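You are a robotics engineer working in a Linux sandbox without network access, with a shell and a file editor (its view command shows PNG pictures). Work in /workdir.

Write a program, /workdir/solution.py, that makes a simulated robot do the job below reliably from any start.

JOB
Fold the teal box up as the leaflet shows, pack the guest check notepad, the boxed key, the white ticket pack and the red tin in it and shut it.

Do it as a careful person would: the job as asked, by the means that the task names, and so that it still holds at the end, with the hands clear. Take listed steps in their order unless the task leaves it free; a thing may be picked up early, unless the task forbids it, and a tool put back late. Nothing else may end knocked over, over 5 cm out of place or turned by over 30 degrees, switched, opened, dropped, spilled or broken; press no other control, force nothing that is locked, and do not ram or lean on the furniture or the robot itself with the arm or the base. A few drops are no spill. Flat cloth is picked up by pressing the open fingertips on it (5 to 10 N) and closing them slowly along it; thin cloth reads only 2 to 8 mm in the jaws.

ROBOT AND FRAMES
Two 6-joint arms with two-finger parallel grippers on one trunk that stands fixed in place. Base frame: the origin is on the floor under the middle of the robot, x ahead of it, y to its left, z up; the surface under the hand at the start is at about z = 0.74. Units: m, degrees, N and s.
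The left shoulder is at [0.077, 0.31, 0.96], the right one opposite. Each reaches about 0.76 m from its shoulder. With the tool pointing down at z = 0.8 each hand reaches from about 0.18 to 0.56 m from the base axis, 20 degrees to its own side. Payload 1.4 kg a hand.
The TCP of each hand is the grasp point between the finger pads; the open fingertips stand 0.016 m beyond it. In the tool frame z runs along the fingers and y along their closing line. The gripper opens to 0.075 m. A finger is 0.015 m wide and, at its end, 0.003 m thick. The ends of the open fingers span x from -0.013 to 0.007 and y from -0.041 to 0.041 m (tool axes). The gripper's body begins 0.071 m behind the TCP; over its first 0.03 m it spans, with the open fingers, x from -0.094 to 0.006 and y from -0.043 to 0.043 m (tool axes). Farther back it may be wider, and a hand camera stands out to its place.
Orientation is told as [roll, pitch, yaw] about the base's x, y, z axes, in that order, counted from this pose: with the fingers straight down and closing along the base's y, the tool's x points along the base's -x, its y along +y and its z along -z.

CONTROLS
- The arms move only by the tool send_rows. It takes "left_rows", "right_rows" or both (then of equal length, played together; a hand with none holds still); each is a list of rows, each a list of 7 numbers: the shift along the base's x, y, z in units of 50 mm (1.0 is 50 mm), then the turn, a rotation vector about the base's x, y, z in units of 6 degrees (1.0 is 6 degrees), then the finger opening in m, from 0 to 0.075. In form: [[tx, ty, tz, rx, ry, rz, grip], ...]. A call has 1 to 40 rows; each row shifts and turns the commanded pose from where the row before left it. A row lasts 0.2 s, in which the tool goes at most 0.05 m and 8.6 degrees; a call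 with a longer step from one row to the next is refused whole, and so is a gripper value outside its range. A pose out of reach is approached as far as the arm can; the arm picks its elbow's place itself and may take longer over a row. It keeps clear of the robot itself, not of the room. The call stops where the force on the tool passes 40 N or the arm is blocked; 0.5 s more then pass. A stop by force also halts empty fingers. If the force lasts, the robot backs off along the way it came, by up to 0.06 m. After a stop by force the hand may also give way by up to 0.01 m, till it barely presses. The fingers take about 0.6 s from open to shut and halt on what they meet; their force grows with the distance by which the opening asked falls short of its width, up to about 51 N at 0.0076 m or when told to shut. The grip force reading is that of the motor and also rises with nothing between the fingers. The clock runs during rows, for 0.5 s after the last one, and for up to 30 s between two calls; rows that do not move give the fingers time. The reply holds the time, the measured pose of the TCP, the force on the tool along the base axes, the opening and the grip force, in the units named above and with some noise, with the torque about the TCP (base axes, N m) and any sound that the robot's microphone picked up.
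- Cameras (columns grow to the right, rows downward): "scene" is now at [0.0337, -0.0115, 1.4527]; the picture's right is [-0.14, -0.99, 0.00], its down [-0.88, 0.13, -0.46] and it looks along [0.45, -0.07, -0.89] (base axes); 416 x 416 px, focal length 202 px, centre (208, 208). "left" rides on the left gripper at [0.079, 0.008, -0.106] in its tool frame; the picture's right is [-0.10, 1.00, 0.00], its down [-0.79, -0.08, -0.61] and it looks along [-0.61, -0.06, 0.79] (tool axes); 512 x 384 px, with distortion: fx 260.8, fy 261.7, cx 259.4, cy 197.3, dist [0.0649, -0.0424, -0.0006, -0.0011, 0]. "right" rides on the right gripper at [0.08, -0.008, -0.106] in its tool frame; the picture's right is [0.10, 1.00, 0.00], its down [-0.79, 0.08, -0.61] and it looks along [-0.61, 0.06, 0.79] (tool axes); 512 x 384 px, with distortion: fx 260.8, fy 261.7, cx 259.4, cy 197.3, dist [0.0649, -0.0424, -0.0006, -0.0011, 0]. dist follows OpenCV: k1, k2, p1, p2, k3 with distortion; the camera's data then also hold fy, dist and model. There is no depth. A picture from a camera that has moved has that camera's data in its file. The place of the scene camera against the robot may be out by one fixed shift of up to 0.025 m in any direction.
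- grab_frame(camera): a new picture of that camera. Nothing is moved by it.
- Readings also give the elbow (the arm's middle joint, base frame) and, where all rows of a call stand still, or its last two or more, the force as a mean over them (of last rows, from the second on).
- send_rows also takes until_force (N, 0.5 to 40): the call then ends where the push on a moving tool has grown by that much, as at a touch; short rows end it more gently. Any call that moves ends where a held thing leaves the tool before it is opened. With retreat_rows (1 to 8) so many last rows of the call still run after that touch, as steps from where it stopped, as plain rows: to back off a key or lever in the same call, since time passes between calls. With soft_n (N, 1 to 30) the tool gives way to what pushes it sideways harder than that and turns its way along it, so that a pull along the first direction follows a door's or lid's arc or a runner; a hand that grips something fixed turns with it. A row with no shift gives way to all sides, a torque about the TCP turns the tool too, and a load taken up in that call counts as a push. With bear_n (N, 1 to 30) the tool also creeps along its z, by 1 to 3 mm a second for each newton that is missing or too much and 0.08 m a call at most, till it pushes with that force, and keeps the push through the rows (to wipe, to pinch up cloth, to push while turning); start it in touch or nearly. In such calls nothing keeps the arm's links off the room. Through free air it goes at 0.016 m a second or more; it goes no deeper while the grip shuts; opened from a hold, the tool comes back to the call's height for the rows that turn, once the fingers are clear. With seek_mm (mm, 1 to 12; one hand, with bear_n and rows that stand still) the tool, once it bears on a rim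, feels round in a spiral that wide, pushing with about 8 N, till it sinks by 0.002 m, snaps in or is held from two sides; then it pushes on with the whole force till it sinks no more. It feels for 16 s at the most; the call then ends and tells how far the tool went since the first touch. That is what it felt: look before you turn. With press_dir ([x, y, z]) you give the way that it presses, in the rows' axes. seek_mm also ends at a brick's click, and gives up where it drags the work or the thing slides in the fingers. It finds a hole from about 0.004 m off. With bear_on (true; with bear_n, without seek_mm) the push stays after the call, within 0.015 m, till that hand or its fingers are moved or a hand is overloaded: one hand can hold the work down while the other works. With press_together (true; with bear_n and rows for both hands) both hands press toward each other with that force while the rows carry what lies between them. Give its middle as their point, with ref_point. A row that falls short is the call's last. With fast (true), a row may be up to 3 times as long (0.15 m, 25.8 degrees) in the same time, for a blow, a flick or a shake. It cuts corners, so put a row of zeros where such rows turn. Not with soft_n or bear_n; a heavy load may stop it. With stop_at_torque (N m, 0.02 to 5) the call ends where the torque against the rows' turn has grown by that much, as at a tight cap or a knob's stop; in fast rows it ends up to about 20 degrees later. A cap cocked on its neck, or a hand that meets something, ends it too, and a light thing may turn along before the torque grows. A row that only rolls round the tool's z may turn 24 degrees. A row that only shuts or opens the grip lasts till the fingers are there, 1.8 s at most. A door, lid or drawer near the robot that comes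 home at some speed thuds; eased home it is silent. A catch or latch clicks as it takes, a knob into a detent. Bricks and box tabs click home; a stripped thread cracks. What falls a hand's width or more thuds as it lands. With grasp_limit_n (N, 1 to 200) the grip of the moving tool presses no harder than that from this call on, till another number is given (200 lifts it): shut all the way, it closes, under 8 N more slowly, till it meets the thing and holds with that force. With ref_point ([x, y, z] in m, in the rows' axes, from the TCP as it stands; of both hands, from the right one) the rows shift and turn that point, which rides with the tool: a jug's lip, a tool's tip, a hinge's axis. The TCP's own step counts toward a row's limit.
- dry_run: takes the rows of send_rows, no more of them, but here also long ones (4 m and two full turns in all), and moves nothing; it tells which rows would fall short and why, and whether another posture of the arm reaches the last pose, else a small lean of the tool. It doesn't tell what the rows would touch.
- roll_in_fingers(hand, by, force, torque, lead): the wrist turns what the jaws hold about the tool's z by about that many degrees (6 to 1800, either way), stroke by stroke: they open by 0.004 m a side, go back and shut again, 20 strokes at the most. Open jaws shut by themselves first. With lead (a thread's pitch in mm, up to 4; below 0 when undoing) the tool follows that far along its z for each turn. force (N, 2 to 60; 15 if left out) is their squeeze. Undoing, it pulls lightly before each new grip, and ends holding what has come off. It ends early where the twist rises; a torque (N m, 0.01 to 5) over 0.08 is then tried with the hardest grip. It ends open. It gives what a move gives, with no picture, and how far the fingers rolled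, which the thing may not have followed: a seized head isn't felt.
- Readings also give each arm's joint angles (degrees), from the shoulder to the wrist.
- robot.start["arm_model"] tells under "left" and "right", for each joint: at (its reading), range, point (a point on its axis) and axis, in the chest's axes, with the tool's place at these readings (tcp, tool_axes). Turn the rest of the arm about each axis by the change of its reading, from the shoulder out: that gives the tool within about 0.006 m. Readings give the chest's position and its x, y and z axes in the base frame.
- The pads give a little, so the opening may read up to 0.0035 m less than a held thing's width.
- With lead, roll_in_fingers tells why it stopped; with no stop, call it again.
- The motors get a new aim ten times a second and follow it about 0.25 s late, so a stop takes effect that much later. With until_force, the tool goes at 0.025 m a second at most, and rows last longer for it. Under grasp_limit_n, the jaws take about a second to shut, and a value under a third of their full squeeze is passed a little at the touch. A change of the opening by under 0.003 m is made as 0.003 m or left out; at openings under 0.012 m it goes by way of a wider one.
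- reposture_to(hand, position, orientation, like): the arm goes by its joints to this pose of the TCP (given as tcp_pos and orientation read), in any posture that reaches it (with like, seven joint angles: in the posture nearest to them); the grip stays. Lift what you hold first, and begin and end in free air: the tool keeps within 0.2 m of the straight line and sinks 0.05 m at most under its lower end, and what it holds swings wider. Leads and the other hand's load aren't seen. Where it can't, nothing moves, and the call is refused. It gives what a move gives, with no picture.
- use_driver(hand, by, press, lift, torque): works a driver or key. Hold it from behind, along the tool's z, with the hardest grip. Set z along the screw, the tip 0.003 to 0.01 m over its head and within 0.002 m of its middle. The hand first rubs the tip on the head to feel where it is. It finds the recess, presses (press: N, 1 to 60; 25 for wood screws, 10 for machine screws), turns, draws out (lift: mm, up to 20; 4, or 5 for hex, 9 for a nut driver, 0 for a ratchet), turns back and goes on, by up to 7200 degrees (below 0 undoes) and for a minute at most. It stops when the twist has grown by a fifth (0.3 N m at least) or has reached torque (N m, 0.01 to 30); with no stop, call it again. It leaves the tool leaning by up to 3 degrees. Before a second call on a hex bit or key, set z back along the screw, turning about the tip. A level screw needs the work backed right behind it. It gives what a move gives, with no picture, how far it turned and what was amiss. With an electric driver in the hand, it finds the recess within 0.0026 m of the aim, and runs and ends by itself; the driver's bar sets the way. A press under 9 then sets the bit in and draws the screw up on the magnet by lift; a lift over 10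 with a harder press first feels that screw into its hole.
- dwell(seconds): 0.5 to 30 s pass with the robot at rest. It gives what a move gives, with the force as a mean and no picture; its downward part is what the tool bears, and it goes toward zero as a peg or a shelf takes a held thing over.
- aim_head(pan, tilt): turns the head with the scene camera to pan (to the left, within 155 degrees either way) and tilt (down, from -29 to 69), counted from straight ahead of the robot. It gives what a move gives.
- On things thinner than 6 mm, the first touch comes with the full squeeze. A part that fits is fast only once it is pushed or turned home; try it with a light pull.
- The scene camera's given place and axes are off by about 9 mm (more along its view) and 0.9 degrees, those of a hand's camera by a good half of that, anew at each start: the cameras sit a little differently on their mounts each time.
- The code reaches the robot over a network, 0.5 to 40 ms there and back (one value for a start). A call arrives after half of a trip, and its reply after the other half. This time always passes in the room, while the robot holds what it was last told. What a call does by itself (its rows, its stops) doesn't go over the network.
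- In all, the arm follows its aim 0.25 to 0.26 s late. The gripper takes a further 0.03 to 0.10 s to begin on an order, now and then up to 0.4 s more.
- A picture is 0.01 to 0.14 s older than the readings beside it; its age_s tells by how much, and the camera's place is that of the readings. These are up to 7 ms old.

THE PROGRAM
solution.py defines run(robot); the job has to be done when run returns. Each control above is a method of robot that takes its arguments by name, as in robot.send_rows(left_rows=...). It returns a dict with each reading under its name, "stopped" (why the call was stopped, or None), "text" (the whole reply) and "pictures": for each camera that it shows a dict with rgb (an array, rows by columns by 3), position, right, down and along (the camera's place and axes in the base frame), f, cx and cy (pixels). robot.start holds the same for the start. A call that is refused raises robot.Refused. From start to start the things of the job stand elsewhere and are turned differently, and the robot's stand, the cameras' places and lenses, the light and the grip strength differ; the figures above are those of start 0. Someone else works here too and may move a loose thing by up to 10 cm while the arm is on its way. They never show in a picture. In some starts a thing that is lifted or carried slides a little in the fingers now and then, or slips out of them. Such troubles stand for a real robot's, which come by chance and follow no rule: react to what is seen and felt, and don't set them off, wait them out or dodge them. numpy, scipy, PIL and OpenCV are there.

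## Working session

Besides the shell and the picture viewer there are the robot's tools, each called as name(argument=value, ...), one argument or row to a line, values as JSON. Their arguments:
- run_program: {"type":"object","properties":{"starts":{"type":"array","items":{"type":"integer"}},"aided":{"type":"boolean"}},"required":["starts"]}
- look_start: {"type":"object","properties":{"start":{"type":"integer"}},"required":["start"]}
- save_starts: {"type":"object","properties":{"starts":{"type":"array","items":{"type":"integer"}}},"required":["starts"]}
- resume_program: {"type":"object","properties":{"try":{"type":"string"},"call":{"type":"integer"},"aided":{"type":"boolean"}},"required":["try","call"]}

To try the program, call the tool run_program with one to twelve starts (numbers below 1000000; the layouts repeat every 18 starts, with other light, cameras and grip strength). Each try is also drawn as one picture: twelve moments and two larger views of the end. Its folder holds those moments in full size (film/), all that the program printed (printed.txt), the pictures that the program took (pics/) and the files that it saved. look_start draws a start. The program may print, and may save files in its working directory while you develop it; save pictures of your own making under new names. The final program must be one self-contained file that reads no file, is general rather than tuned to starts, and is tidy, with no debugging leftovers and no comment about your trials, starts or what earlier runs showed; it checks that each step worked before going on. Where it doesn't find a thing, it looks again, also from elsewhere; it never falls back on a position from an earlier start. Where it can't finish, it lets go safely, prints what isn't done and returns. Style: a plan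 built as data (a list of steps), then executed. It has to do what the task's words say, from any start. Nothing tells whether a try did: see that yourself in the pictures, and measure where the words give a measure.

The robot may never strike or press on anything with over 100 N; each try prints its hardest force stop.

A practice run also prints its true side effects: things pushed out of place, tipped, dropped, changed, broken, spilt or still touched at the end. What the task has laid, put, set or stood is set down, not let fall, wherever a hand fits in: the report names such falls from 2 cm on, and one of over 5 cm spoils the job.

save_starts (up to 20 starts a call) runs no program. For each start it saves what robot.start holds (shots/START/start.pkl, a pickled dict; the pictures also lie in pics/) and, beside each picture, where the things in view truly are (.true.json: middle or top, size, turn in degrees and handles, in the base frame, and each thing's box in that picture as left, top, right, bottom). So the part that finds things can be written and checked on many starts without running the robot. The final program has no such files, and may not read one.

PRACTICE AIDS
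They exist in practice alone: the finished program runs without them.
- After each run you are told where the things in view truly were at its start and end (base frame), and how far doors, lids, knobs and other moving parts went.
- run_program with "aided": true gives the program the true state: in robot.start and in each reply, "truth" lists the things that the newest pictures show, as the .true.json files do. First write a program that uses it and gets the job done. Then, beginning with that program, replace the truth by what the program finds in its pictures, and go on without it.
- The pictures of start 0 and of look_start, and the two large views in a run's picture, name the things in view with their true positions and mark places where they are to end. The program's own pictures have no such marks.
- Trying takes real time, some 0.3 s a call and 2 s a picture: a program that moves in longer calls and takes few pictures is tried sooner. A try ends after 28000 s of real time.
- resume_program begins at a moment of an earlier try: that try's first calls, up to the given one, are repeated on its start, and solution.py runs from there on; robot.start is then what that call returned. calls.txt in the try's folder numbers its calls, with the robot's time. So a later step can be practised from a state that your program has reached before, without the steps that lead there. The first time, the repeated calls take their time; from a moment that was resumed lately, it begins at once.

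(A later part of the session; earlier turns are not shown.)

run_program(
  starts=[1005,1006,1010,1011,1012,1013,1014,1015,1016,1017],
)

```text
start 1005: the program ran to its end; ended at 1284 s after 721 calls; force stops 0; side effects: none; picture: runs/086_start1005/film.png
truly, at the start (base frame, m): teal box middle [0.387, -0.188, 0.741], turned -18.0 degrees; guest check notepad middle [0.439, 0.121, 0.75], turned -90.0 degrees; teal box inside top [0.387, -0.186, 0.742], turned -18.0 degrees; boxed key middle [0.315, 0.125, 0.748], turned 63.0 degrees; white ticket pack middle [0.612, 0.144, 0.748], turned 91.0 degrees; red tin middle [0.598, 0.233, 0.748], turned 119.0 degrees; teal box left side middle [0.265, -0.147, 0.741], turned to 0.0 degrees (shut 90.0, open 0.0); teal box left lid wing middle [0.338, 0.044, 0.741], turned to 0.0 degrees (shut 90.0, open 0.0); teal box left back ear middle [0.297, -0.051, 0.741], turned to 0.0 degrees (shut 90.0, open 0.0); teal box lid flap middle [0.479, 0.093, 0.741], turned to -0.0 degrees (shut 90.0, open 0.0); teal box back wall middle [0.419, -0.09, 0.741], turned to -0.0 degrees (shut 90.0, open 0.0); teal box left front ear middle [0.233, -0.244, 0.741], turned to 0.0 degrees (shut 90.0, open 0.0); teal box lid middle [0.449, 0.003, 0.741], turned to -0.0 degrees (shut 90.0, open 0.0); teal box front wall middle [0.355, -0.285, 0.741], turned to -0.0 degrees (shut 90.0, open 0.0); teal box wall top middle [0.346, -0.313, 0.741], turned to -0.0 degrees (shut 90.0, open 0.0); teal box inner wall middle [0.336, -0.341, 0.741], turned to -0.0 degrees (shut 90.0, open 0.0)
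truly, at the end (base frame, m): white ticket pack middle [0.612, 0.144, 0.748], turned 91.0 degrees; red tin middle [0.439, -0.304, 0.766], turned 61.0 degrees; teal box left lid wing middle [0.352, -0.361, 0.773], turned to 90.5 degrees (shut 90.0, open 0.0); teal box left side middle [0.349, -0.365, 0.769], turned to 89.4 degrees (shut 90.0, open 0.0); short divider middle [0.316, -0.625, 0.755], turned -90.0 degrees; teal box wall top middle [0.466, -0.406, 0.796], turned to 86.7 degrees (shut 90.0, open 0.0); teal box lid middle [0.445, -0.331, 0.795], turned to 93.2 degrees (shut 90.0, open 0.0); short divider middle [0.35, -0.625, 0.755], turned -90.0 degrees; teal box lid flap middle [0.465, -0.4, 0.77], turned to 86.7 degrees (shut 90.0, open 0.0); teal box inner wall middle [0.466, -0.403, 0.769], turned to 92.6 degrees (shut 90.0, open 0.0); divider rest middle [0.35, -0.625, 0.746], turned -90.0 degrees; teal box front wall middle [0.467, -0.408, 0.769], turned to 89.5 degrees (shut 90.0, open 0.0); long divider middle [0.384, -0.625, 0.755], turned -90.0 degrees; teal box back wall middle [0.425, -0.264, 0.769], turned to 87.9 degrees (shut 90.0, open 0.0); teal box right side middle [0.544, -0.308, 0.769], turned to 89.4 degrees (shut 90.0, open 0.0); keepsake box lid middle [0.522, -0.618, 0.756], turned -88.0 degrees
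truly, parts that move: teal box left side turns from 90 (shut) to 0 (open) degrees: 0 at the start, 0 to 143.3 on the way, 89.4 at the end; teal box left lid wing turns from 90 (shut) to 0 (open) degrees: 0 at the start, 0 to 152.7 on the way, 90.5 at the end; teal box left back ear turns from 90 (shut) to 0 (open) degrees: 0 at the start, -11.2 to 152.3 on the way, 88.7 at the end; teal box lid flap turns from 90 (shut) to 0 (open) degrees: -0 at the start, -0 to 112.9 on the way, 86.7 at the end; teal box back wall turns from 90 (shut) to 0 (open) degrees: -0 at the start, -0.7 to 90.4 on the way, 87.9 at the end; teal box left front ear turns from 90 (shut) to 0 (open) degrees: 0 at the start, 0 to 153.4 on the way, 89.6 at the end; teal box lid turns from 90 (shut) to 0 (open) degrees: -0 at the start, -1.5 to 93.2 on the way, 93.2 at the end; teal box front wall turns from 90 (shut) to 0 (open) degrees: -0 at the start, -0.3 to 90.5 on the way, 89.5 at the end
done 721

start 1006: the program ran to its end; ended at 1274 s after 687 calls; force stops 1, the hardest at 40 N; side effects: none; picture: runs/086_start1006/film.png
truly, at the start (base frame, m): teal box middle [0.43, -0.277, 0.741], turned 15.0 degrees; guest check notepad middle [0.46, 0.153, 0.748], turned -28.0 degrees; teal box inside top [0.43, -0.276, 0.742], turned 15.0 degrees; boxed key middle [0.333, 0.161, 0.748], turned -73.0 degrees; white ticket pack middle [0.551, 0.19, 0.748], turned 160.0 degrees; red tin middle [0.67, 0.078, 0.748], turned 168.0 degrees; teal box back wall middle [0.404, -0.178, 0.741], turned to -0.0 degrees (shut 90.0, open 0.0); teal box lid middle [0.378, -0.083, 0.741], turned to 0.0 degrees (shut 90.0, open 0.0); teal box left back ear middle [0.28,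 -0.212, 0.741], turned to 0.0 degrees (shut 90.0, open 0.0); teal box left lid wing middle [0.263, -0.11, 0.741], turned to 0.0 degrees (shut 90.0, open 0.0); teal box left side middle [0.306, -0.31, 0.741], turned to 0.0 degrees (shut 90.0, open 0.0); teal box right back ear middle [0.528, -0.146, 0.741], turned to 0.0 degrees (shut 90.0, open 0.0); teal box lid flap middle [0.354, 0.008, 0.741], turned to -0.0 degrees (shut 90.0, open 0.0); teal box right lid wing middle [0.492, -0.049, 0.741], turned to 0.0 degrees (shut 90.0, open 0.0); teal box right side middle [0.554, -0.244, 0.741], turned to 0.0 degrees (shut 90.0, open 0.0); teal box front wall middle [0.457, -0.376, 0.741], turned to -0.0 degrees (shut 90.0, open 0.0)
truly, at the end (base frame, m): red tin middle [0.413, -0.26, 0.766], turned 124.0 degrees; teal box left lid wing middle [0.346, -0.335, 0.774], turned to 93.6 degrees (shut 90.0, open 0.0); teal box left side middle [0.343, -0.339, 0.769], turned to 91.3 degrees (shut 90.0, open 0.0); teal box wall top middle [0.467, -0.351, 0.796], turned to 87.9 degrees (shut 90.0, open 0.0); teal box lid middle [0.427, -0.284, 0.795], turned to 92.9 degrees (shut 90.0, open 0.0); teal box lid flap middle [0.464, -0.345, 0.771], turned to 87.0 degrees (shut 90.0, open 0.0); teal box inner wall middle [0.465, -0.348, 0.769], turned to 91.3 degrees (shut 90.0, open 0.0); teal box front wall middle [0.468, -0.353, 0.769], turned to 89.5 degrees (shut 90.0, open 0.0); short divider middle [0.316, -0.675, 0.755], turned -90.0 degrees; short divider middle [0.35, -0.675, 0.755], turned -90.0 degrees; divider rest middle [0.35, -0.675, 0.746], turned -90.0 degrees; teal box back wall middle [0.392, -0.223, 0.769], turned to 87.9 degrees (shut 90.0, open 0.0); long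 divider middle [0.384, -0.675, 0.755], turned -90.0 degrees; teal box right lid wing middle [0.513, -0.237, 0.774], turned to 91.2 degrees (shut 90.0, open 0.0); teal box right side middle [0.517, -0.237, 0.769], turned to 89.4 degrees (shut 90.0, open 0.0); keepsake box lid middle [0.52, -0.658, 0.756], turned -90.0 degrees
truly, parts that move: teal box back wall turns from 90 (shut) to 0 (open) degrees: -0 at the start, -2 to 90.4 on the way, 87.9 at the end; teal box lid turns from 90 (shut) to 0 (open) degrees: 0 at the start, -1.4 to 92.9 on the way, 92.9 at the end; teal box left back ear turns from 90 (shut) to 0 (open) degrees: 0 at the start, -26.6 to 152.5 on the way, 88.5 at the end; teal box left lid wing turns from 90 (shut) to 0 (open) degrees: 0 at the start, 0 to 157.9 on the way, 93.6 at the end; teal box left side turns from 90 (shut) to 0 (open) degrees: 0 at the start, 0 to 148.7 on the way, 91.3 at the end; teal box right back ear turns from 90 (shut) to 0 (open) degrees: 0 at the start, -12.8 to 144.4 on the way, 90 at the end; teal box lid flap turns from 90 (shut) to 0 (open) degrees: -0 at the start, -0 to 114.9 on the way, 87 at the end; teal box right lid wing turns from 90 (shut) to 0 (open) degrees: 0 at the start, 0 to 154 on the way, 91.2 at the end
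done 687

start 1010: the program ran to its end; ended at 1417 s after 742 calls; force stops 0; side effects: none; picture: runs/086_start1010/film.png
truly, at the start (base frame, m): teal box middle [0.429, -0.271, 0.741], turned 21.0 degrees; guest check notepad middle [0.491, 0.124, 0.748], turned 7.0 degrees; teal box inside top [0.428, -0.27, 0.742], turned 21.0 degrees; boxed key middle [0.373, 0.098, 0.749], turned 131.0 degrees; white ticket pack middle [0.574, 0.023, 0.748], turned 139.0 degrees; red tin middle [0.671, 0.031, 0.748], turned -118.0 degrees; teal box left lid wing middle [0.246, -0.121, 0.741], turned to -0.0 degrees (shut 90.0, open 0.0); teal box left back ear middle [0.273, -0.221, 0.741], turned to 0.0 degrees (shut 90.0, open 0.0); teal box lid middle [0.358, -0.083, 0.741], turned to -0.0 degrees (shut 90.0, open 0.0); teal box back wall middle [0.393, -0.175, 0.741], turned to -0.0 degrees (shut 90.0, open 0.0); teal box lid flap middle [0.325, 0.006, 0.741], turned to -0.0 degrees (shut 90.0, open 0.0); teal box left side middle [0.308, -0.316, 0.741], turned to -0.0 degrees (shut 90.0, open 0.0); teal box right lid wing middle [0.468, -0.038, 0.741], turned to 0.0 degrees (shut 90.0, open 0.0); teal box right back ear middle [0.513, -0.131, 0.741], turned to 0.0 degrees (shut 90.0, open 0.0); teal box right side middle [0.549, -0.226, 0.741], turned to 0.0 degrees (shut 90.0, open 0.0); teal box left front ear middle [0.344, -0.411, 0.741], turned to -0.0 degrees (shut 90.0, open 0.0)
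truly, at the end (base frame, m): red tin middle [0.422, -0.324, 0.766], turned 5.0 degrees; teal box left lid wing middle [0.336, -0.379, 0.774], turned to 92.5 degrees (shut 90.0, open 0.0); teal box left side middle [0.332, -0.382, 0.769], turned to 89.4 degrees (shut 90.0, open 0.0); teal box wall top middle [0.446, -0.433, 0.796], turned to 87.6 degrees (shut 90.0, open 0.0); teal box lid middle [0.43, -0.356, 0.795], turned to 93.0 degrees (shut 90.0, open 0.0); teal box inner wall middle [0.445, -0.43, 0.769], turned to 91.6 degrees (shut 90.0, open 0.0); teal box front wall middle [0.446, -0.435, 0.769], turned to 89.5 degrees (shut 90.0, open 0.0); teal box back wall middle [0.416, -0.287, 0.769], turned to 87.9 degrees (shut 90.0, open 0.0); short divider middle [0.366, -0.675, 0.755], turned -90.0 degrees; short divider middle [0.4, -0.675, 0.755], turned -90.0 degrees; divider rest middle [0.4, -0.675, 0.746], turned -90.0 degrees; long divider middle [0.434, -0.675, 0.755], turned -90.0 degrees; teal box right side middle [0.531, -0.341, 0.769], turned to 89.4 degrees (shut 90.0, open 0.0)
truly, parts that move: teal box left lid wing turns from 90 (shut) to 0 (open) degrees: -0 at the start, -0 to 155.8 on the way, 92.5 at the end; teal box left back ear turns from 90 (shut) to 0 (open) degrees: 0 at the start, -14.8 to 152.7 on the way, 88.7 at the end; teal box lid turns from 90 (shut) to 0 (open) degrees: -0 at the start, -1.6 to 93 on the way, 93 at the end; teal box back wall turns from 90 (shut) to 0 (open) degrees: -0 at the start, -1 to 90.4 on the way, 87.9 at the end; teal box lid flap turns from 90 (shut) to 0 (open) degrees: -0 at the start, -0.1 to 114.8 on the way, 86.9 at the end; teal box left side turns from 90 (shut) to 0 (open) degrees: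 -0 at the start, -0 to 145.1 on the way, 89.4 at the end; teal box right lid wing turns from 90 (shut) to 0 (open) degrees: 0 at the start, 0 to 152.4 on the way, 90.9 at the end; teal box right back ear turns from 90 (shut) to 0 (open) degrees: 0 at the start, -10.3 to 149.1 on the way, 90 at the end
done 742

start 1011: the program ran to its end; ended at 1391 s after 782 calls; force stops 0; side effects: order box flap is still touched; picture: runs/086_start1011/film.png
truly, at the start (base frame, m): teal box middle [0.401, -0.252, 0.741], turned 6.0 degrees; guest check notepad middle [0.553, 0.141, 0.748], turned -83.0 degrees; teal box inside top [0.401, -0.251, 0.742], turned 6.0 degrees; boxed key middle [0.367, 0.183, 0.748], turned -108.0 degrees; white ticket pack middle [0.571, 0.24, 0.748], turned 32.0 degrees; red tin middle [0.51, 0.055, 0.748], turned -13.0 degrees; teal box lid flap middle [0.369, 0.042, 0.741], turned to -0.0 degrees (shut 90.0, open 0.0); teal box left lid wing middle [0.26, -0.062, 0.741], turned to 0.0 degrees (shut 90.0, open 0.0); teal box left back ear middle [0.262, -0.165, 0.741], turned to 0.0 degrees (shut 90.0, open 0.0); teal box lid middle [0.379, -0.052, 0.741], turned to 0.0 degrees (shut 90.0, open 0.0); teal box back wall middle [0.39, -0.15, 0.741], turned to -0.0 degrees (shut 90.0, open 0.0); teal box left side middle [0.273, -0.266, 0.741], turned to 0.0 degrees (shut 90.0, open 0.0); teal box right lid wing middle [0.497, -0.036, 0.741], turned to 0.0 degrees (shut 90.0, open 0.0); teal box right back ear middle [0.517, -0.137, 0.741], turned to 0.0 degrees (shut 90.0, open 0.0); teal box left front ear middle [0.284, -0.367, 0.741], turned to -0.0 degrees (shut 90.0, open 0.0); teal box front wall middle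 [0.412, -0.353, 0.741], turned to -0.0 degrees (shut 90.0, open 0.0)
truly, at the end (base frame, m): teal box middle [0.438, -0.359, 0.741], turned 9.0 degrees; guest check notepad middle [0.427, -0.321, 0.75], turned -80.0 degrees; teal box inside top [0.438, -0.358, 0.742], turned 9.0 degrees; boxed key middle [0.439, -0.378, 0.75], turned 9.0 degrees; white ticket pack middle [0.439, -0.376, 0.766], turned -80.0 degrees; red tin middle [0.431, -0.317, 0.766], turned 141.0 degrees; teal box lid flap middle [0.433, -0.327, 0.94], turned to 61.2 degrees (shut 90.0, open 0.0); teal box lid middle [0.427, -0.289, 0.864], turned to 24.5 degrees (shut 90.0, open 0.0); teal box left lid wing middle [0.335, -0.326, 0.863], turned to 92.4 degrees (shut 90.0, open 0.0); teal box right lid wing middle [0.528, -0.295, 0.863], turned to 85.9 degrees (shut 90.0, open 0.0); teal box wall top middle [0.45, -0.43, 0.796], turned to 87.7 degrees (shut 90.0, open 0.0); teal box inner wall middle [0.449, -0.428, 0.769], turned to 91.5 degrees (shut 90.0, open 0.0); teal box front wall middle [0.45, -0.433, 0.769], turned to 89.5 degrees (shut 90.0, open 0.0); teal box left side middle [0.338, -0.375, 0.769], turned to 89.1 degrees (shut 90.0, open 0.0); teal box back wall middle [0.426, -0.28, 0.768], turned to 78.1 degrees (shut 90.0, open 0.0); teal box right side middle [0.538, -0.343, 0.769], turned to 90.9 degrees (shut 90.0, open 0.0)
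truly, parts that move: teal box lid flap turns from 90 (shut) to 0 (open) degrees: -0 at the start, -0.1 to 105.2 on the way, 61.2 at the end; teal box left lid wing turns from 90 (shut) to 0 (open) degrees: 0 at the start, 0 to 155.7 on the way, 92.4 at the end; teal box left back ear turns from 90 (shut) to 0 (open) degrees: 0 at the start, -5.9 to 152.7 on the way, 90.6 at the end; teal box lid turns from 90 (shut) to 0 (open) degrees: 0 at the start, -1.2 to 36 on the way, 24.5 at the end; teal box back wall turns from 90 (shut) to 0 (open) degrees: -0 at the start, -0.6 to 90.5 on the way, 78.1 at the end; teal box left side turns from 90 (shut) to 0 (open) degrees: 0 at the start, 0 to 143.6 on the way, 89.1 at the end; teal box right lid wing turns from 90 (shut) to 0 (open) degrees: 0 at the start, 0 to 153.8 on the way, 85.9 at the end; teal box right back ear turns from 90 (shut) to 0 (open) degrees: 0 at the start, -7.5 to 151 on the way, 89.5 at the end
719 Trying again: no hand gets at the back wall.
739 Trying again: something holds the lid up.
760 Trying again: no hand gets at the back wall.
782 STOPPED in step 17 something holds the lid up

start 1012: the program ran to its end; ended at 1218 s after 673 calls; force stops 0; side effects: none; picture: runs/086_start1012/film.png
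truly, at the start (base frame, m): teal box middle [0.395, -0.255, 0.741], turned -18.0 degrees; guest check notepad middle [0.473, 0.194, 0.748], turned 6.0 degrees; teal box inside top [0.395, -0.254, 0.742], turned -18.0 degrees; boxed key middle [0.368, 0.236, 0.748], turned 102.0 degrees; white ticket pack middle [0.542, 0.299, 0.748], turned -84.0 degrees; red tin middle [0.565, 0.092, 0.748], turned -35.0 degrees; teal box left back ear middle [0.304, -0.119, 0.741], turned to 0.0 degrees (shut 90.0, open 0.0); teal box left side middle [0.272, -0.215, 0.741], turned to 0.0 degrees (shut 90.0, open 0.0); teal box left lid wing middle [0.345, -0.024, 0.741], turned to 0.0 degrees (shut 90.0, open 0.0); teal box back wall middle [0.426, -0.158, 0.741], turned to -0.0 degrees (shut 90.0, open 0.0); teal box lid middle [0.457, -0.064, 0.741], turned to 0.0 degrees (shut 90.0, open 0.0); teal box left front ear middle [0.241, -0.312, 0.741], turned to -0.0 degrees (shut 90.0, open 0.0); teal box front wall middle [0.363, -0.352, 0.741], turned to -0.0 degrees (shut 90.0, open 0.0); teal box lid flap middle [0.486, 0.026, 0.741], turned to -0.0 degrees (shut 90.0, open 0.0); teal box right back ear middle [0.548, -0.198, 0.741], turned to 0.0 degrees (shut 90.0, open 0.0); teal box wall top middle [0.354, -0.381, 0.741], turned to -0.0 degrees (shut 90.0, open 0.0)
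truly, at the end (base frame, m): red tin middle [0.418, -0.269, 0.766], turned -80.0 degrees; teal box left lid wing middle [0.347, -0.342, 0.775], turned to 92.9 degrees (shut 90.0, open 0.0); teal box left side middle [0.343, -0.345, 0.769], turned to 89.3 degrees (shut 90.0, open 0.0); short divider middle [0.316, -0.575, 0.755], turned -90.0 degrees; short divider middle [0.35, -0.575, 0.755], turned -90.0 degrees; divider rest middle [0.35, -0.575, 0.746], turned -90.0 degrees; long divider middle [0.384, -0.575, 0.755], turned -90.0 degrees; teal box wall top middle [0.467, -0.361, 0.796], turned to 88.4 degrees (shut 90.0, open 0.0); teal box lid middle [0.43, -0.293, 0.796], turned to 91.9 degrees (shut 90.0, open 0.0); teal box lid flap middle [0.464, -0.356, 0.773], turned to 88.0 degrees (shut 90.0, open 0.0); teal box inner wall middle [0.465, -0.359, 0.769], turned to 90.9 degrees (shut 90.0, open 0.0); teal box front wall middle [0.468, -0.363, 0.769], turned to 89.5 degrees (shut 90.0, open 0.0); teal box back wall middle [0.397, -0.231, 0.769], turned to 87.8 degrees (shut 90.0, open 0.0); keepsake box lid middle [0.52, -0.558, 0.756], turned -90.0 degrees; teal box right back ear middle [0.461, -0.2, 0.768], turned to 89.5 degrees (shut 90.0, open 0.0); teal box right side middle [0.521, -0.25, 0.769], turned to 90.1 degrees (shut 90.0, open 0.0)
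truly, parts that move: teal box left back ear turns from 90 (shut) to 0 (open) degrees: 0 at the start, -11.2 to 153.1 on the way, 89.1 at the end; teal box left side turns from 90 (shut) to 0 (open) degrees: 0 at the start, 0 to 143.3 on the way, 89.3 at the end; teal box left lid wing turns from 90 (shut) to 0 (open) degrees: 0 at the start, 0 to 157.1 on the way, 92.9 at the end; teal box back wall turns from 90 (shut) to 0 (open) degrees: -0 at the start, -1.3 to 90.4 on the way, 87.8 at the end; teal box lid turns from 90 (shut) to 0 (open) degrees: 0 at the start, -1.3 to 91.9 on the way, 91.9 at the end; teal box left front ear turns from 90 (shut) to 0 (open) degrees: -0 at the start, -11.2 to 152.2 on the way, 89.6 at the end; teal box front wall turns from 90 (shut) to 0 (open) degrees: -0 at the start, -0.5 to 90.5 on the way, 89.5 at the end; teal box lid flap turns from 90 (shut) to 0 (open) degrees: -0 at the start, -0 to 106.7 on the way, 88 at the end
done 673

start 1013: the program ran to its end; ended at 1535 s after 835 calls; force stops 1, the hardest at 40 N; side effects: none; picture: runs/086_start1013/film.png
truly, at the start (base frame, m): teal box middle [0.424, -0.185, 0.741], turned -167.0 degrees; guest check notepad middle [0.521, 0.139, 0.748], turned -79.0 degrees; teal box inside top [0.424, -0.186, 0.742], turned -167.0 degrees; boxed key middle [0.365, 0.148, 0.748], turned 172.0 degrees; white ticket pack middle [0.651, 0.155, 0.748], turned 156.0 degrees; red tin middle [0.628, 0.068, 0.748], turned -110.0 degrees; teal box right front ear middle [0.276, -0.116, 0.741], turned to -0.0 degrees (shut 90.0, open 0.0); teal box inner wall middle [0.387, -0.028, 0.741], turned to -0.0 degrees (shut 90.0, open 0.0); teal box right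 side middle [0.299, -0.214, 0.741], turned to 0.0 degrees (shut 90.0, open 0.0); teal box wall top middle [0.393, -0.056, 0.741], turned to -0.0 degrees (shut 90.0, open 0.0); teal box front wall middle [0.4, -0.085, 0.741], turned to -0.0 degrees (shut 90.0, open 0.0); teal box right back ear middle [0.322, -0.313, 0.741], turned to 0.0 degrees (shut 90.0, open 0.0); teal box left front ear middle [0.525, -0.057, 0.741], turned to -0.0 degrees (shut 90.0, open 0.0); teal box back wall middle [0.447, -0.284, 0.741], turned to -0.0 degrees (shut 90.0, open 0.0); teal box left side middle [0.549, -0.155, 0.741], turned to 0.0 degrees (shut 90.0, open 0.0); teal box right lid wing middle [0.355, -0.411, 0.741], turned to 0.0 degrees (shut 90.0, open 0.0)
truly, at the end (base frame, m): red tin middle [0.411, -0.323, 0.766], turned 75.0 degrees; teal box left lid wing middle [0.333, -0.383, 0.773], turned to 90.3 degrees (shut 90.0, open 0.0); teal box left side middle [0.33, -0.386, 0.769], turned to 89.4 degrees (shut 90.0, open 0.0); teal box wall top middle [0.449, -0.421, 0.796], turned to 88.4 degrees (shut 90.0, open 0.0); teal box lid middle [0.423, -0.347, 0.794], turned to 93.3 degrees (shut 90.0, open 0.0); teal box inner wall middle [0.448, -0.418, 0.769], turned to 90.8 degrees (shut 90.0, open 0.0); teal box front wall middle [0.45, -0.423, 0.769], turned to 89.5 degrees (shut 90.0, open 0.0); short divider middle [0.366, -0.625, 0.755], turned -90.0 degrees; teal box back wall middle [0.4, -0.281, 0.769], turned to 88.0 degrees (shut 90.0, open 0.0); short divider middle [0.4, -0.625, 0.755], turned -90.0 degrees; divider rest middle [0.4, -0.625, 0.746], turned -90.0 degrees; long divider middle [0.434, -0.625, 0.755], turned -90.0 degrees; teal box right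 side middle [0.521, -0.319, 0.769], turned to 89.4 degrees (shut 90.0, open 0.0); keepsake box lid middle [0.568, -0.631, 0.756], turned -83.0 degrees
truly, parts that move: teal box right front ear turns from 90 (shut) to 0 (open) degrees: -0 at the start, -27.4 to 151.9 on the way, 89.6 at the end; teal box inner wall turns from 90 (shut) to 0 (open) degrees: -0 at the start, -0.7 to 131.4 on the way, 90.8 at the end; teal box right side turns from 90 (shut) to 0 (open) degrees: 0 at the start, 0 to 149.6 on the way, 89.4 at the end; teal box wall top turns from 90 (shut) to 0 (open) degrees: -0 at the start, -1 to 89.7 on the way, 88.4 at the end; teal box front wall turns from 90 (shut) to 0 (open) degrees: -0 at the start, -0.2 to 90.5 on the way, 89.5 at the end; teal box right back ear turns from 90 (shut) to 0 (open) degrees: 0 at the start, -10.3 to 149.1 on the way, 84.1 at the end; teal box left front ear turns from 90 (shut) to 0 (open) degrees: -0 at the start, -13.5 to 152.5 on the way, 89.6 at the end; teal box back wall turns from 90 (shut) to 0 (open) degrees: -0 at the start, -1 to 90.4 on the way, 88 at the end
done 835

start 1014: the program ran to its end; ended at 1242 s after 694 calls; force stops 0; side effects: none; picture: runs/086_start1014/film.png
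truly, at the start (base frame, m): teal box middle [0.387, -0.209, 0.741], turned -169.0 degrees; guest check notepad middle [0.501, 0.137, 0.748], turned 115.0 degrees; teal box inside top [0.388, -0.211, 0.742], turned -169.0 degrees; boxed key middle [0.341, 0.12, 0.748], turned -60.0 degrees; white ticket pack middle [0.621, 0.134, 0.748], turned 110.0 degrees; red tin middle [0.5, 0.003, 0.748], turned -44.0 degrees; teal box right front ear middle [0.242, -0.135, 0.741], turned to -0.0 degrees (shut 90.0, open 0.0); teal box right side middle [0.261, -0.235, 0.741], turned to 0.0 degrees (shut 90.0, open 0.0); teal box wall top middle [0.361, -0.08, 0.741], turned to -0.0 degrees (shut 90.0, open 0.0); teal box front wall middle [0.367, -0.109, 0.741], turned to -0.0 degrees (shut 90.0, open 0.0); teal box inner wall middle [0.355, -0.051, 0.741], turned to -0.0 degrees (shut 90.0, open 0.0); teal box right back ear middle [0.282, -0.334, 0.741], turned to 0.0 degrees (shut 90.0, open 0.0); teal box left front ear middle [0.493, -0.085, 0.741], turned to -0.0 degrees (shut 90.0, open 0.0); teal box back wall middle [0.408, -0.31, 0.741], turned to -0.0 degrees (shut 90.0, open 0.0); teal box left side middle [0.513, -0.184, 0.741], turned to 0.0 degrees (shut 90.0, open 0.0); teal box right lid wing middle [0.311, -0.433, 0.741], turned to 0.0 degrees (shut 90.0, open 0.0)
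truly, at the end (base frame, m): white ticket pack middle [0.398, -0.373, 0.766], turned -74.0 degrees; red tin middle [0.384, -0.319, 0.766], turned -19.0 degrees; teal box left lid wing middle [0.299, -0.377, 0.773], turned to 92.6 degrees (shut 90.0, open 0.0); teal box left side middle [0.295, -0.381, 0.769], turned to 89.4 degrees (shut 90.0, open 0.0); teal box wall top middle [0.413, -0.421, 0.796], turned to 88.0 degrees (shut 90.0, open 0.0); teal box lid middle [0.391, -0.347, 0.795], turned to 93.0 degrees (shut 90.0, open 0.0); teal box lid flap middle [0.411, -0.415, 0.77], turned to 87.0 degrees (shut 90.0, open 0.0); teal box inner wall middle [0.412, -0.419, 0.769], turned to 91.2 degrees (shut 90.0, open 0.0); teal box front wall middle [0.413, -0.424, 0.769], turned to 89.5 degrees (shut 90.0, open 0.0); teal box back wall middle [0.371, -0.279, 0.769], turned to 88.1 degrees (shut 90.0, open 0.0); short divider middle [0.316, -0.675, 0.755], turned -90.0 degrees; short divider middle [0.35, -0.675, 0.755], turned -90.0 degrees; divider rest middle [0.35, -0.675, 0.746], turned -90.0 degrees; teal box right side middle [0.489, -0.323, 0.769], turned to 90.3 degrees (shut 90.0, open 0.0); long divider middle [0.384, -0.675, 0.755], turned -90.0 degrees; keepsake box lid middle [0.52, -0.658, 0.756], turned -90.0 degrees
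truly, parts that move: teal box right front ear turns from 90 (shut) to 0 (open) degrees: -0 at the start, -27.7 to 152.7 on the way, 89.6 at the end; teal box right side turns from 90 (shut) to 0 (open) degrees: 0 at the start, 0 to 149.1 on the way, 90.3 at the end; teal box wall top turns from 90 (shut) to 0 (open) degrees: -0 at the start, -0.9 to 89.3 on the way, 88 at the end; teal box front wall turns from 90 (shut) to 0 (open) degrees: -0 at the start, -0.2 to 90.6 on the way, 89.5 at the end; teal box inner wall turns from 90 (shut) to 0 (open) degrees: -0 at the start, -0.7 to 130.3 on the way, 91.2 at the end; teal box right back ear turns from 90 (shut) to 0 (open) degrees: 0 at the start, -27.7 to 151.1 on the way, 90 at the end; teal box left front ear turns from 90 (shut) to 0 (open) degrees: -0 at the start, -13.5 to 151.4 on the way, 89.6 at the end; teal box back wall turns from 90 (shut) to 0 (open) degrees: -0 at the start, -0.4 to 90.4 on the way, 88.1 at the end
done 694

start 1015: the program ran to its end; ended at 1496 s after 808 calls; force stops 0; side effects: none; picture: runs/086_start1015/film.png
truly, at the start (base frame, m): teal box middle [0.447, -0.277, 0.741], turned -9.0 degrees; guest check notepad middle [0.469, 0.109, 0.748], turned 116.0 degrees; teal box inside top [0.448, -0.275, 0.742], turned -9.0 degrees; boxed key middle [0.339, 0.009, 0.75], turned 90.0 degrees; white ticket pack middle [0.712, 0.138, 0.748], turned 96.0 degrees; red tin middle [0.598, 0.155, 0.748], turned -18.0 degrees; teal box left back ear middle [0.337, -0.156, 0.741], turned to 0.0 degrees (shut 90.0, open 0.0); teal box left side middle [0.32, -0.256, 0.741], turned to -0.0 degrees (shut 90.0, open 0.0); teal box left lid wing middle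 [0.362, -0.056, 0.741], turned to -0.0 degrees (shut 90.0, open 0.0); teal box back wall middle [0.463, -0.176, 0.741], turned to 0.0 degrees (shut 90.0, open 0.0); teal box left front ear middle [0.305, -0.357, 0.741], turned to 0.0 degrees (shut 90.0, open 0.0); teal box lid middle [0.479, -0.078, 0.741], turned to -0.0 degrees (shut 90.0, open 0.0); teal box front wall middle [0.431, -0.378, 0.741], turned to -0.0 degrees (shut 90.0, open 0.0); teal box lid flap middle [0.494, 0.015, 0.741], turned to 0.0 degrees (shut 90.0, open 0.0); teal box wall top middle [0.427, -0.407, 0.741], turned to 0.0 degrees (shut 90.0, open 0.0); teal box right back ear middle [0.59, -0.196, 0.741], turned to 0.0 degrees (shut 90.0, open 0.0)
truly, at the end (base frame, m): red tin middle [0.426, -0.325, 0.766], turned 102.0 degrees; teal box left lid wing middle [0.341, -0.382, 0.774], turned to 91.0 degrees (shut 90.0, open 0.0); teal box left side middle [0.337, -0.385, 0.769], turned to 89.9 degrees (shut 90.0, open 0.0); teal box wall top middle [0.453, -0.43, 0.796], turned to 87.4 degrees (shut 90.0, open 0.0); teal box lid middle [0.434, -0.354, 0.795], turned to 92.9 degrees (shut 90.0, open 0.0); teal box lid flap middle [0.452, -0.424, 0.77], turned to 87.0 degrees (shut 90.0, open 0.0); teal box inner wall middle [0.453, -0.427, 0.769], turned to 91.8 degrees (shut 90.0, open 0.0); teal box front wall middle [0.454, -0.432, 0.769], turned to 89.5 degrees (shut 90.0, open 0.0); teal box back wall middle [0.416, -0.286, 0.769], turned to 87.9 degrees (shut 90.0, open 0.0); teal box right lid wing middle [0.527, -0.333, 0.774], turned to 94.0 degrees (shut 90.0, open 0.0); short divider middle [0.366, -0.725, 0.755], turned -90.0 degrees; teal box right side middle [0.533,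 -0.334, 0.769], turned to 89.4 degrees (shut 90.0, open 0.0); short divider middle [0.4, -0.725, 0.755], turned -90.0 degrees; divider rest middle [0.4, -0.725, 0.746], turned -90.0 degrees; long divider middle [0.434, -0.725, 0.755], turned -90.0 degrees
truly, parts that move: teal box left back ear turns from 90 (shut) to 0 (open) degrees: 0 at the start, -23.6 to 152.2 on the way, 88.7 at the end; teal box left side turns from 90 (shut) to 0 (open) degrees: -0 at the start, -0 to 147.6 on the way, 89.9 at the end; teal box left lid wing turns from 90 (shut) to 0 (open) degrees: -0 at the start, -0 to 155.4 on the way, 91 at the end; teal box back wall turns from 90 (shut) to 0 (open) degrees: 0 at the start, -0.6 to 90.4 on the way, 87.9 at the end; teal box left front ear turns from 90 (shut) to 0 (open) degrees: 0 at the start, -23.6 to 152.8 on the way, 89.6 at the end; teal box lid turns from 90 (shut) to 0 (open) degrees: -0 at the start, -1.6 to 92.9 on the way, 92.9 at the end; teal box front wall turns from 90 (shut) to 0 (open) degrees: -0 at the start, -0.4 to 90.5 on the way, 89.5 at the end; teal box lid flap turns from 90 (shut) to 0 (open) degrees: 0 at the start, 0 to 113.5 on the way, 87 at the end
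done 808

start 1016: the program ran to its end; ended at 1392 s after 768 calls; force stops 0; side effects: none; picture: runs/086_start1016/film.png
truly, at the start (base frame, m): teal box middle [0.376, -0.389, 0.741], turned 2.0 degrees; guest check notepad middle [0.379, 0.043, 0.748], turned 139.0 degrees; teal box inside top [0.376, -0.388, 0.742], turned 2.0 degrees; boxed key middle [0.616, 0.057, 0.748], turned 48.0 degrees; white ticket pack middle [0.5, 0.131, 0.748], turned -98.0 degrees; red tin middle [0.517, -0.064, 0.748], turned 4.0 degrees; teal box left back ear middle [0.245, -0.292, 0.741], turned to 0.0 degrees (shut 90.0, open 0.0); teal box back wall middle [0.373, -0.287, 0.741], turned to -0.0 degrees (shut 90.0, open 0.0); teal box left lid wing middle [0.251, -0.189, 0.741], turned to 0.0 degrees (shut 90.0, open 0.0); teal box lid middle [0.37, -0.189, 0.741], turned to 0.0 degrees (shut 90.0, open 0.0); teal box left side middle [0.248, -0.394, 0.741], turned to 0.0 degrees (shut 90.0, open 0.0); teal box lid flap middle [0.367, -0.094, 0.741], turned to -0.0 degrees (shut 90.0, open 0.0); teal box right back ear middle [0.501, -0.284, 0.741], turned to 0.0 degrees (shut 90.0, open 0.0); teal box right lid wing middle [0.489, -0.181, 0.741], turned to 0.0 degrees (shut 90.0, open 0.0); teal box left front ear middle [0.252, -0.495, 0.741], turned to -0.0 degrees (shut 90.0, open 0.0); teal box right side middle [0.505, -0.385, 0.741], turned to 0.0 degrees (shut 90.0, open 0.0)
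truly, at the end (base frame, m): white ticket pack middle [0.372, -0.42, 0.766], turned 104.0 degrees; red tin middle [0.36, -0.363, 0.766], turned -55.0 degrees; teal box left lid wing middle [0.276, -0.417, 0.771], turned to 90.5 degrees (shut 90.0, open 0.0); teal box left side middle [0.273, -0.42, 0.769], turned to 89.6 degrees (shut 90.0, open 0.0); teal box lid middle [0.369, -0.389, 0.793], turned to 94.5 degrees (shut 90.0, open 0.0); teal box wall top middle [0.389, -0.465, 0.796], turned to 88.9 degrees (shut 90.0, open 0.0); teal box inner wall middle [0.388, -0.462, 0.769], turned to 90.4 degrees (shut 90.0, open 0.0); teal box front wall middle [0.389, -0.467, 0.769], turned to 89.5 degrees (shut 90.0, open 0.0); teal box lid flap middle [0.387, -0.459, 0.766], turned to 85.4 degrees (shut 90.0, open 0.0); teal box back wall middle [0.352, -0.322, 0.769], turned to 87.9 degrees (shut 90.0, open 0.0); teal box right side middle [0.468, -0.369, 0.769], turned to 89.7 degrees (shut 90.0, open 0.0); short divider middle [0.316, -0.725, 0.755], turned -90.0 degrees; short divider middle [0.35, -0.725, 0.755], turned -90.0 degrees; divider rest middle [0.35, -0.725, 0.746], turned -90.0 degrees; long divider middle [0.384, -0.725, 0.755], turned -90.0 degrees
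truly, parts that move: teal box left back ear turns from 90 (shut) to 0 (open) degrees: 0 at the start, -13.3 to 152.5 on the way, 88.8 at the end; teal box back wall turns from 90 (shut) to 0 (open) degrees: -0 at the start, -1.1 to 90.4 on the way, 87.9 at the end; teal box left lid wing turns from 90 (shut) to 0 (open) degrees: 0 at the start, 0 to 152.9 on the way, 90.5 at the end; teal box lid turns from 90 (shut) to 0 (open) degrees: 0 at the start, -1.4 to 94.5 on the way, 94.5 at the end; teal box left side turns from 90 (shut) to 0 (open) degrees: 0 at the start, 0 to 144.3 on the way, 89.6 at the end; teal box lid flap turns from 90 (shut) to 0 (open) degrees: -0 at the start, -0.1 to 105 on the way, 85.4 at the end; teal box right back ear turns from 90 (shut) to 0 (open) degrees: 0 at the start, -14.7 to 147.1 on the way, 85.6 at the end; teal box right lid wing turns from 90 (shut) to 0 (open) degrees: 0 at the start, 0 to 156 on the way, 93.2 at the end
373 Trying again: the inner wall did not click home.
done 768

start 1017: the program ran to its end; ended at 1388 s after 769 calls; force stops 0; side effects: none; picture: runs/086_start1017/film.png
truly, at the start (base frame, m): teal box middle [0.486, -0.332, 0.741], turned 38.0 degrees; guest check notepad middle [0.552, 0.13, 0.748], turned -171.0 degrees; teal box inside top [0.485, -0.331, 0.742], turned 38.0 degrees; boxed key middle [0.4, 0.094, 0.748], turned 91.0 degrees; white ticket pack middle [0.681, 0.037, 0.748], turned -118.0 degrees; red tin middle [0.519, 0.012, 0.748], turned -148.0 degrees; teal box left lid wing middle [0.267, -0.244, 0.741], turned to 0.0 degrees (shut 90.0, open 0.0); teal box lid middle [0.363, -0.174, 0.741], turned to 0.0 degrees (shut 90.0, open 0.0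); teal box left back ear middle [0.322, -0.331, 0.741], turned to 0.0 degrees (shut 90.0, open 0.0); teal box back wall middle [0.423, -0.252, 0.741], turned to -0.0 degrees (shut 90.0, open 0.0); teal box lid flap middle [0.305, -0.099, 0.741], turned to 0.0 degrees (shut 90.0, open 0.0); teal box right lid wing middle [0.454, -0.098, 0.741], turned to 0.0 degrees (shut 90.0, open 0.0); teal box left side middle [0.384, -0.411, 0.741], turned to 0.0 degrees (shut 90.0, open 0.0); teal box right back ear middle [0.525, -0.173, 0.741], turned to 0.0 degrees (shut 90.0, open 0.0); teal box right side middle [0.587, -0.253, 0.741], turned to -0.0 degrees (shut 90.0, open 0.0); teal box left front ear middle [0.447, -0.491, 0.741], turned to -0.0 degrees (shut 90.0, open 0.0)
truly, at the end (base frame, m): white ticket pack middle [0.48, -0.357, 0.766], turned -74.0 degrees; red tin middle [0.464, -0.301, 0.766], turned -121.0 degrees; teal box left lid wing middle [0.378, -0.36, 0.775], turned to 94.0 degrees (shut 90.0, open 0.0); teal box left side middle [0.373, -0.363, 0.769], turned to 89.4 degrees (shut 90.0, open 0.0); teal box wall top middle [0.491, -0.406, 0.796], turned to 86.9 degrees (shut 90.0, open 0.0); teal box lid middle [0.47, -0.33, 0.796], turned to 91.8 degrees (shut 90.0, open 0.0); teal box lid flap middle [0.489, -0.399, 0.773], turned to 88.0 degrees (shut 90.0, open 0.0); teal box inner wall middle [0.49, -0.403, 0.769], turned to 92.4 degrees (shut 90.0, open 0.0); teal box front wall middle [0.491, -0.408, 0.769], turned to 89.5 degrees (shut 90.0, open 0.0); teal box back wall middle [0.451, -0.263, 0.769], turned to 87.8 degrees (shut 90.0, open 0.0); short divider middle [0.416, -0.675, 0.755], turned -90.0 degrees; short divider middle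 [0.45, -0.675, 0.755], turned -90.0 degrees; divider rest middle [0.45, -0.675, 0.746], turned -90.0 degrees; long divider middle [0.484, -0.675, 0.755], turned -90.0 degrees; teal box right lid wing middle [0.564, -0.308, 0.775], turned to 90.5 degrees (shut 90.0, open 0.0); teal box right side middle [0.569, -0.308, 0.769], turned to 89.3 degrees (shut 90.0, open 0.0)
truly, parts that move: teal box left lid wing turns from 90 (shut) to 0 (open) degrees: 0 at the start, 0 to 158.2 on the way, 94 at the end; teal box lid turns from 90 (shut) to 0 (open) degrees: 0 at the start, -1.6 to 91.8 on the way, 91.8 at the end; teal box left back ear turns from 90 (shut) to 0 (open) degrees: 0 at the start, -22.9 to 152.5 on the way, 90 at the end; teal box back wall turns from 90 (shut) to 0 (open) degrees: -0 at the start, -0.6 to 90.4 on the way, 87.8 at the end; teal box lid flap turns from 90 (shut) to 0 (open) degrees: 0 at the start, 0 to 104.7 on the way, 88 at the end; teal box right lid wing turns from 90 (shut) to 0 (open) degrees: 0 at the start, 0 to 152.8 on the way, 90.5 at the end; teal box left side turns from 90 (shut) to 0 (open) degrees: 0 at the start, 0 to 147.3 on the way, 89.4 at the end; teal box right back ear turns from 90 (shut) to 0 (open) degrees: 0 at the start, -9 to 152.3 on the way, 88.6 at the end
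done 769
```

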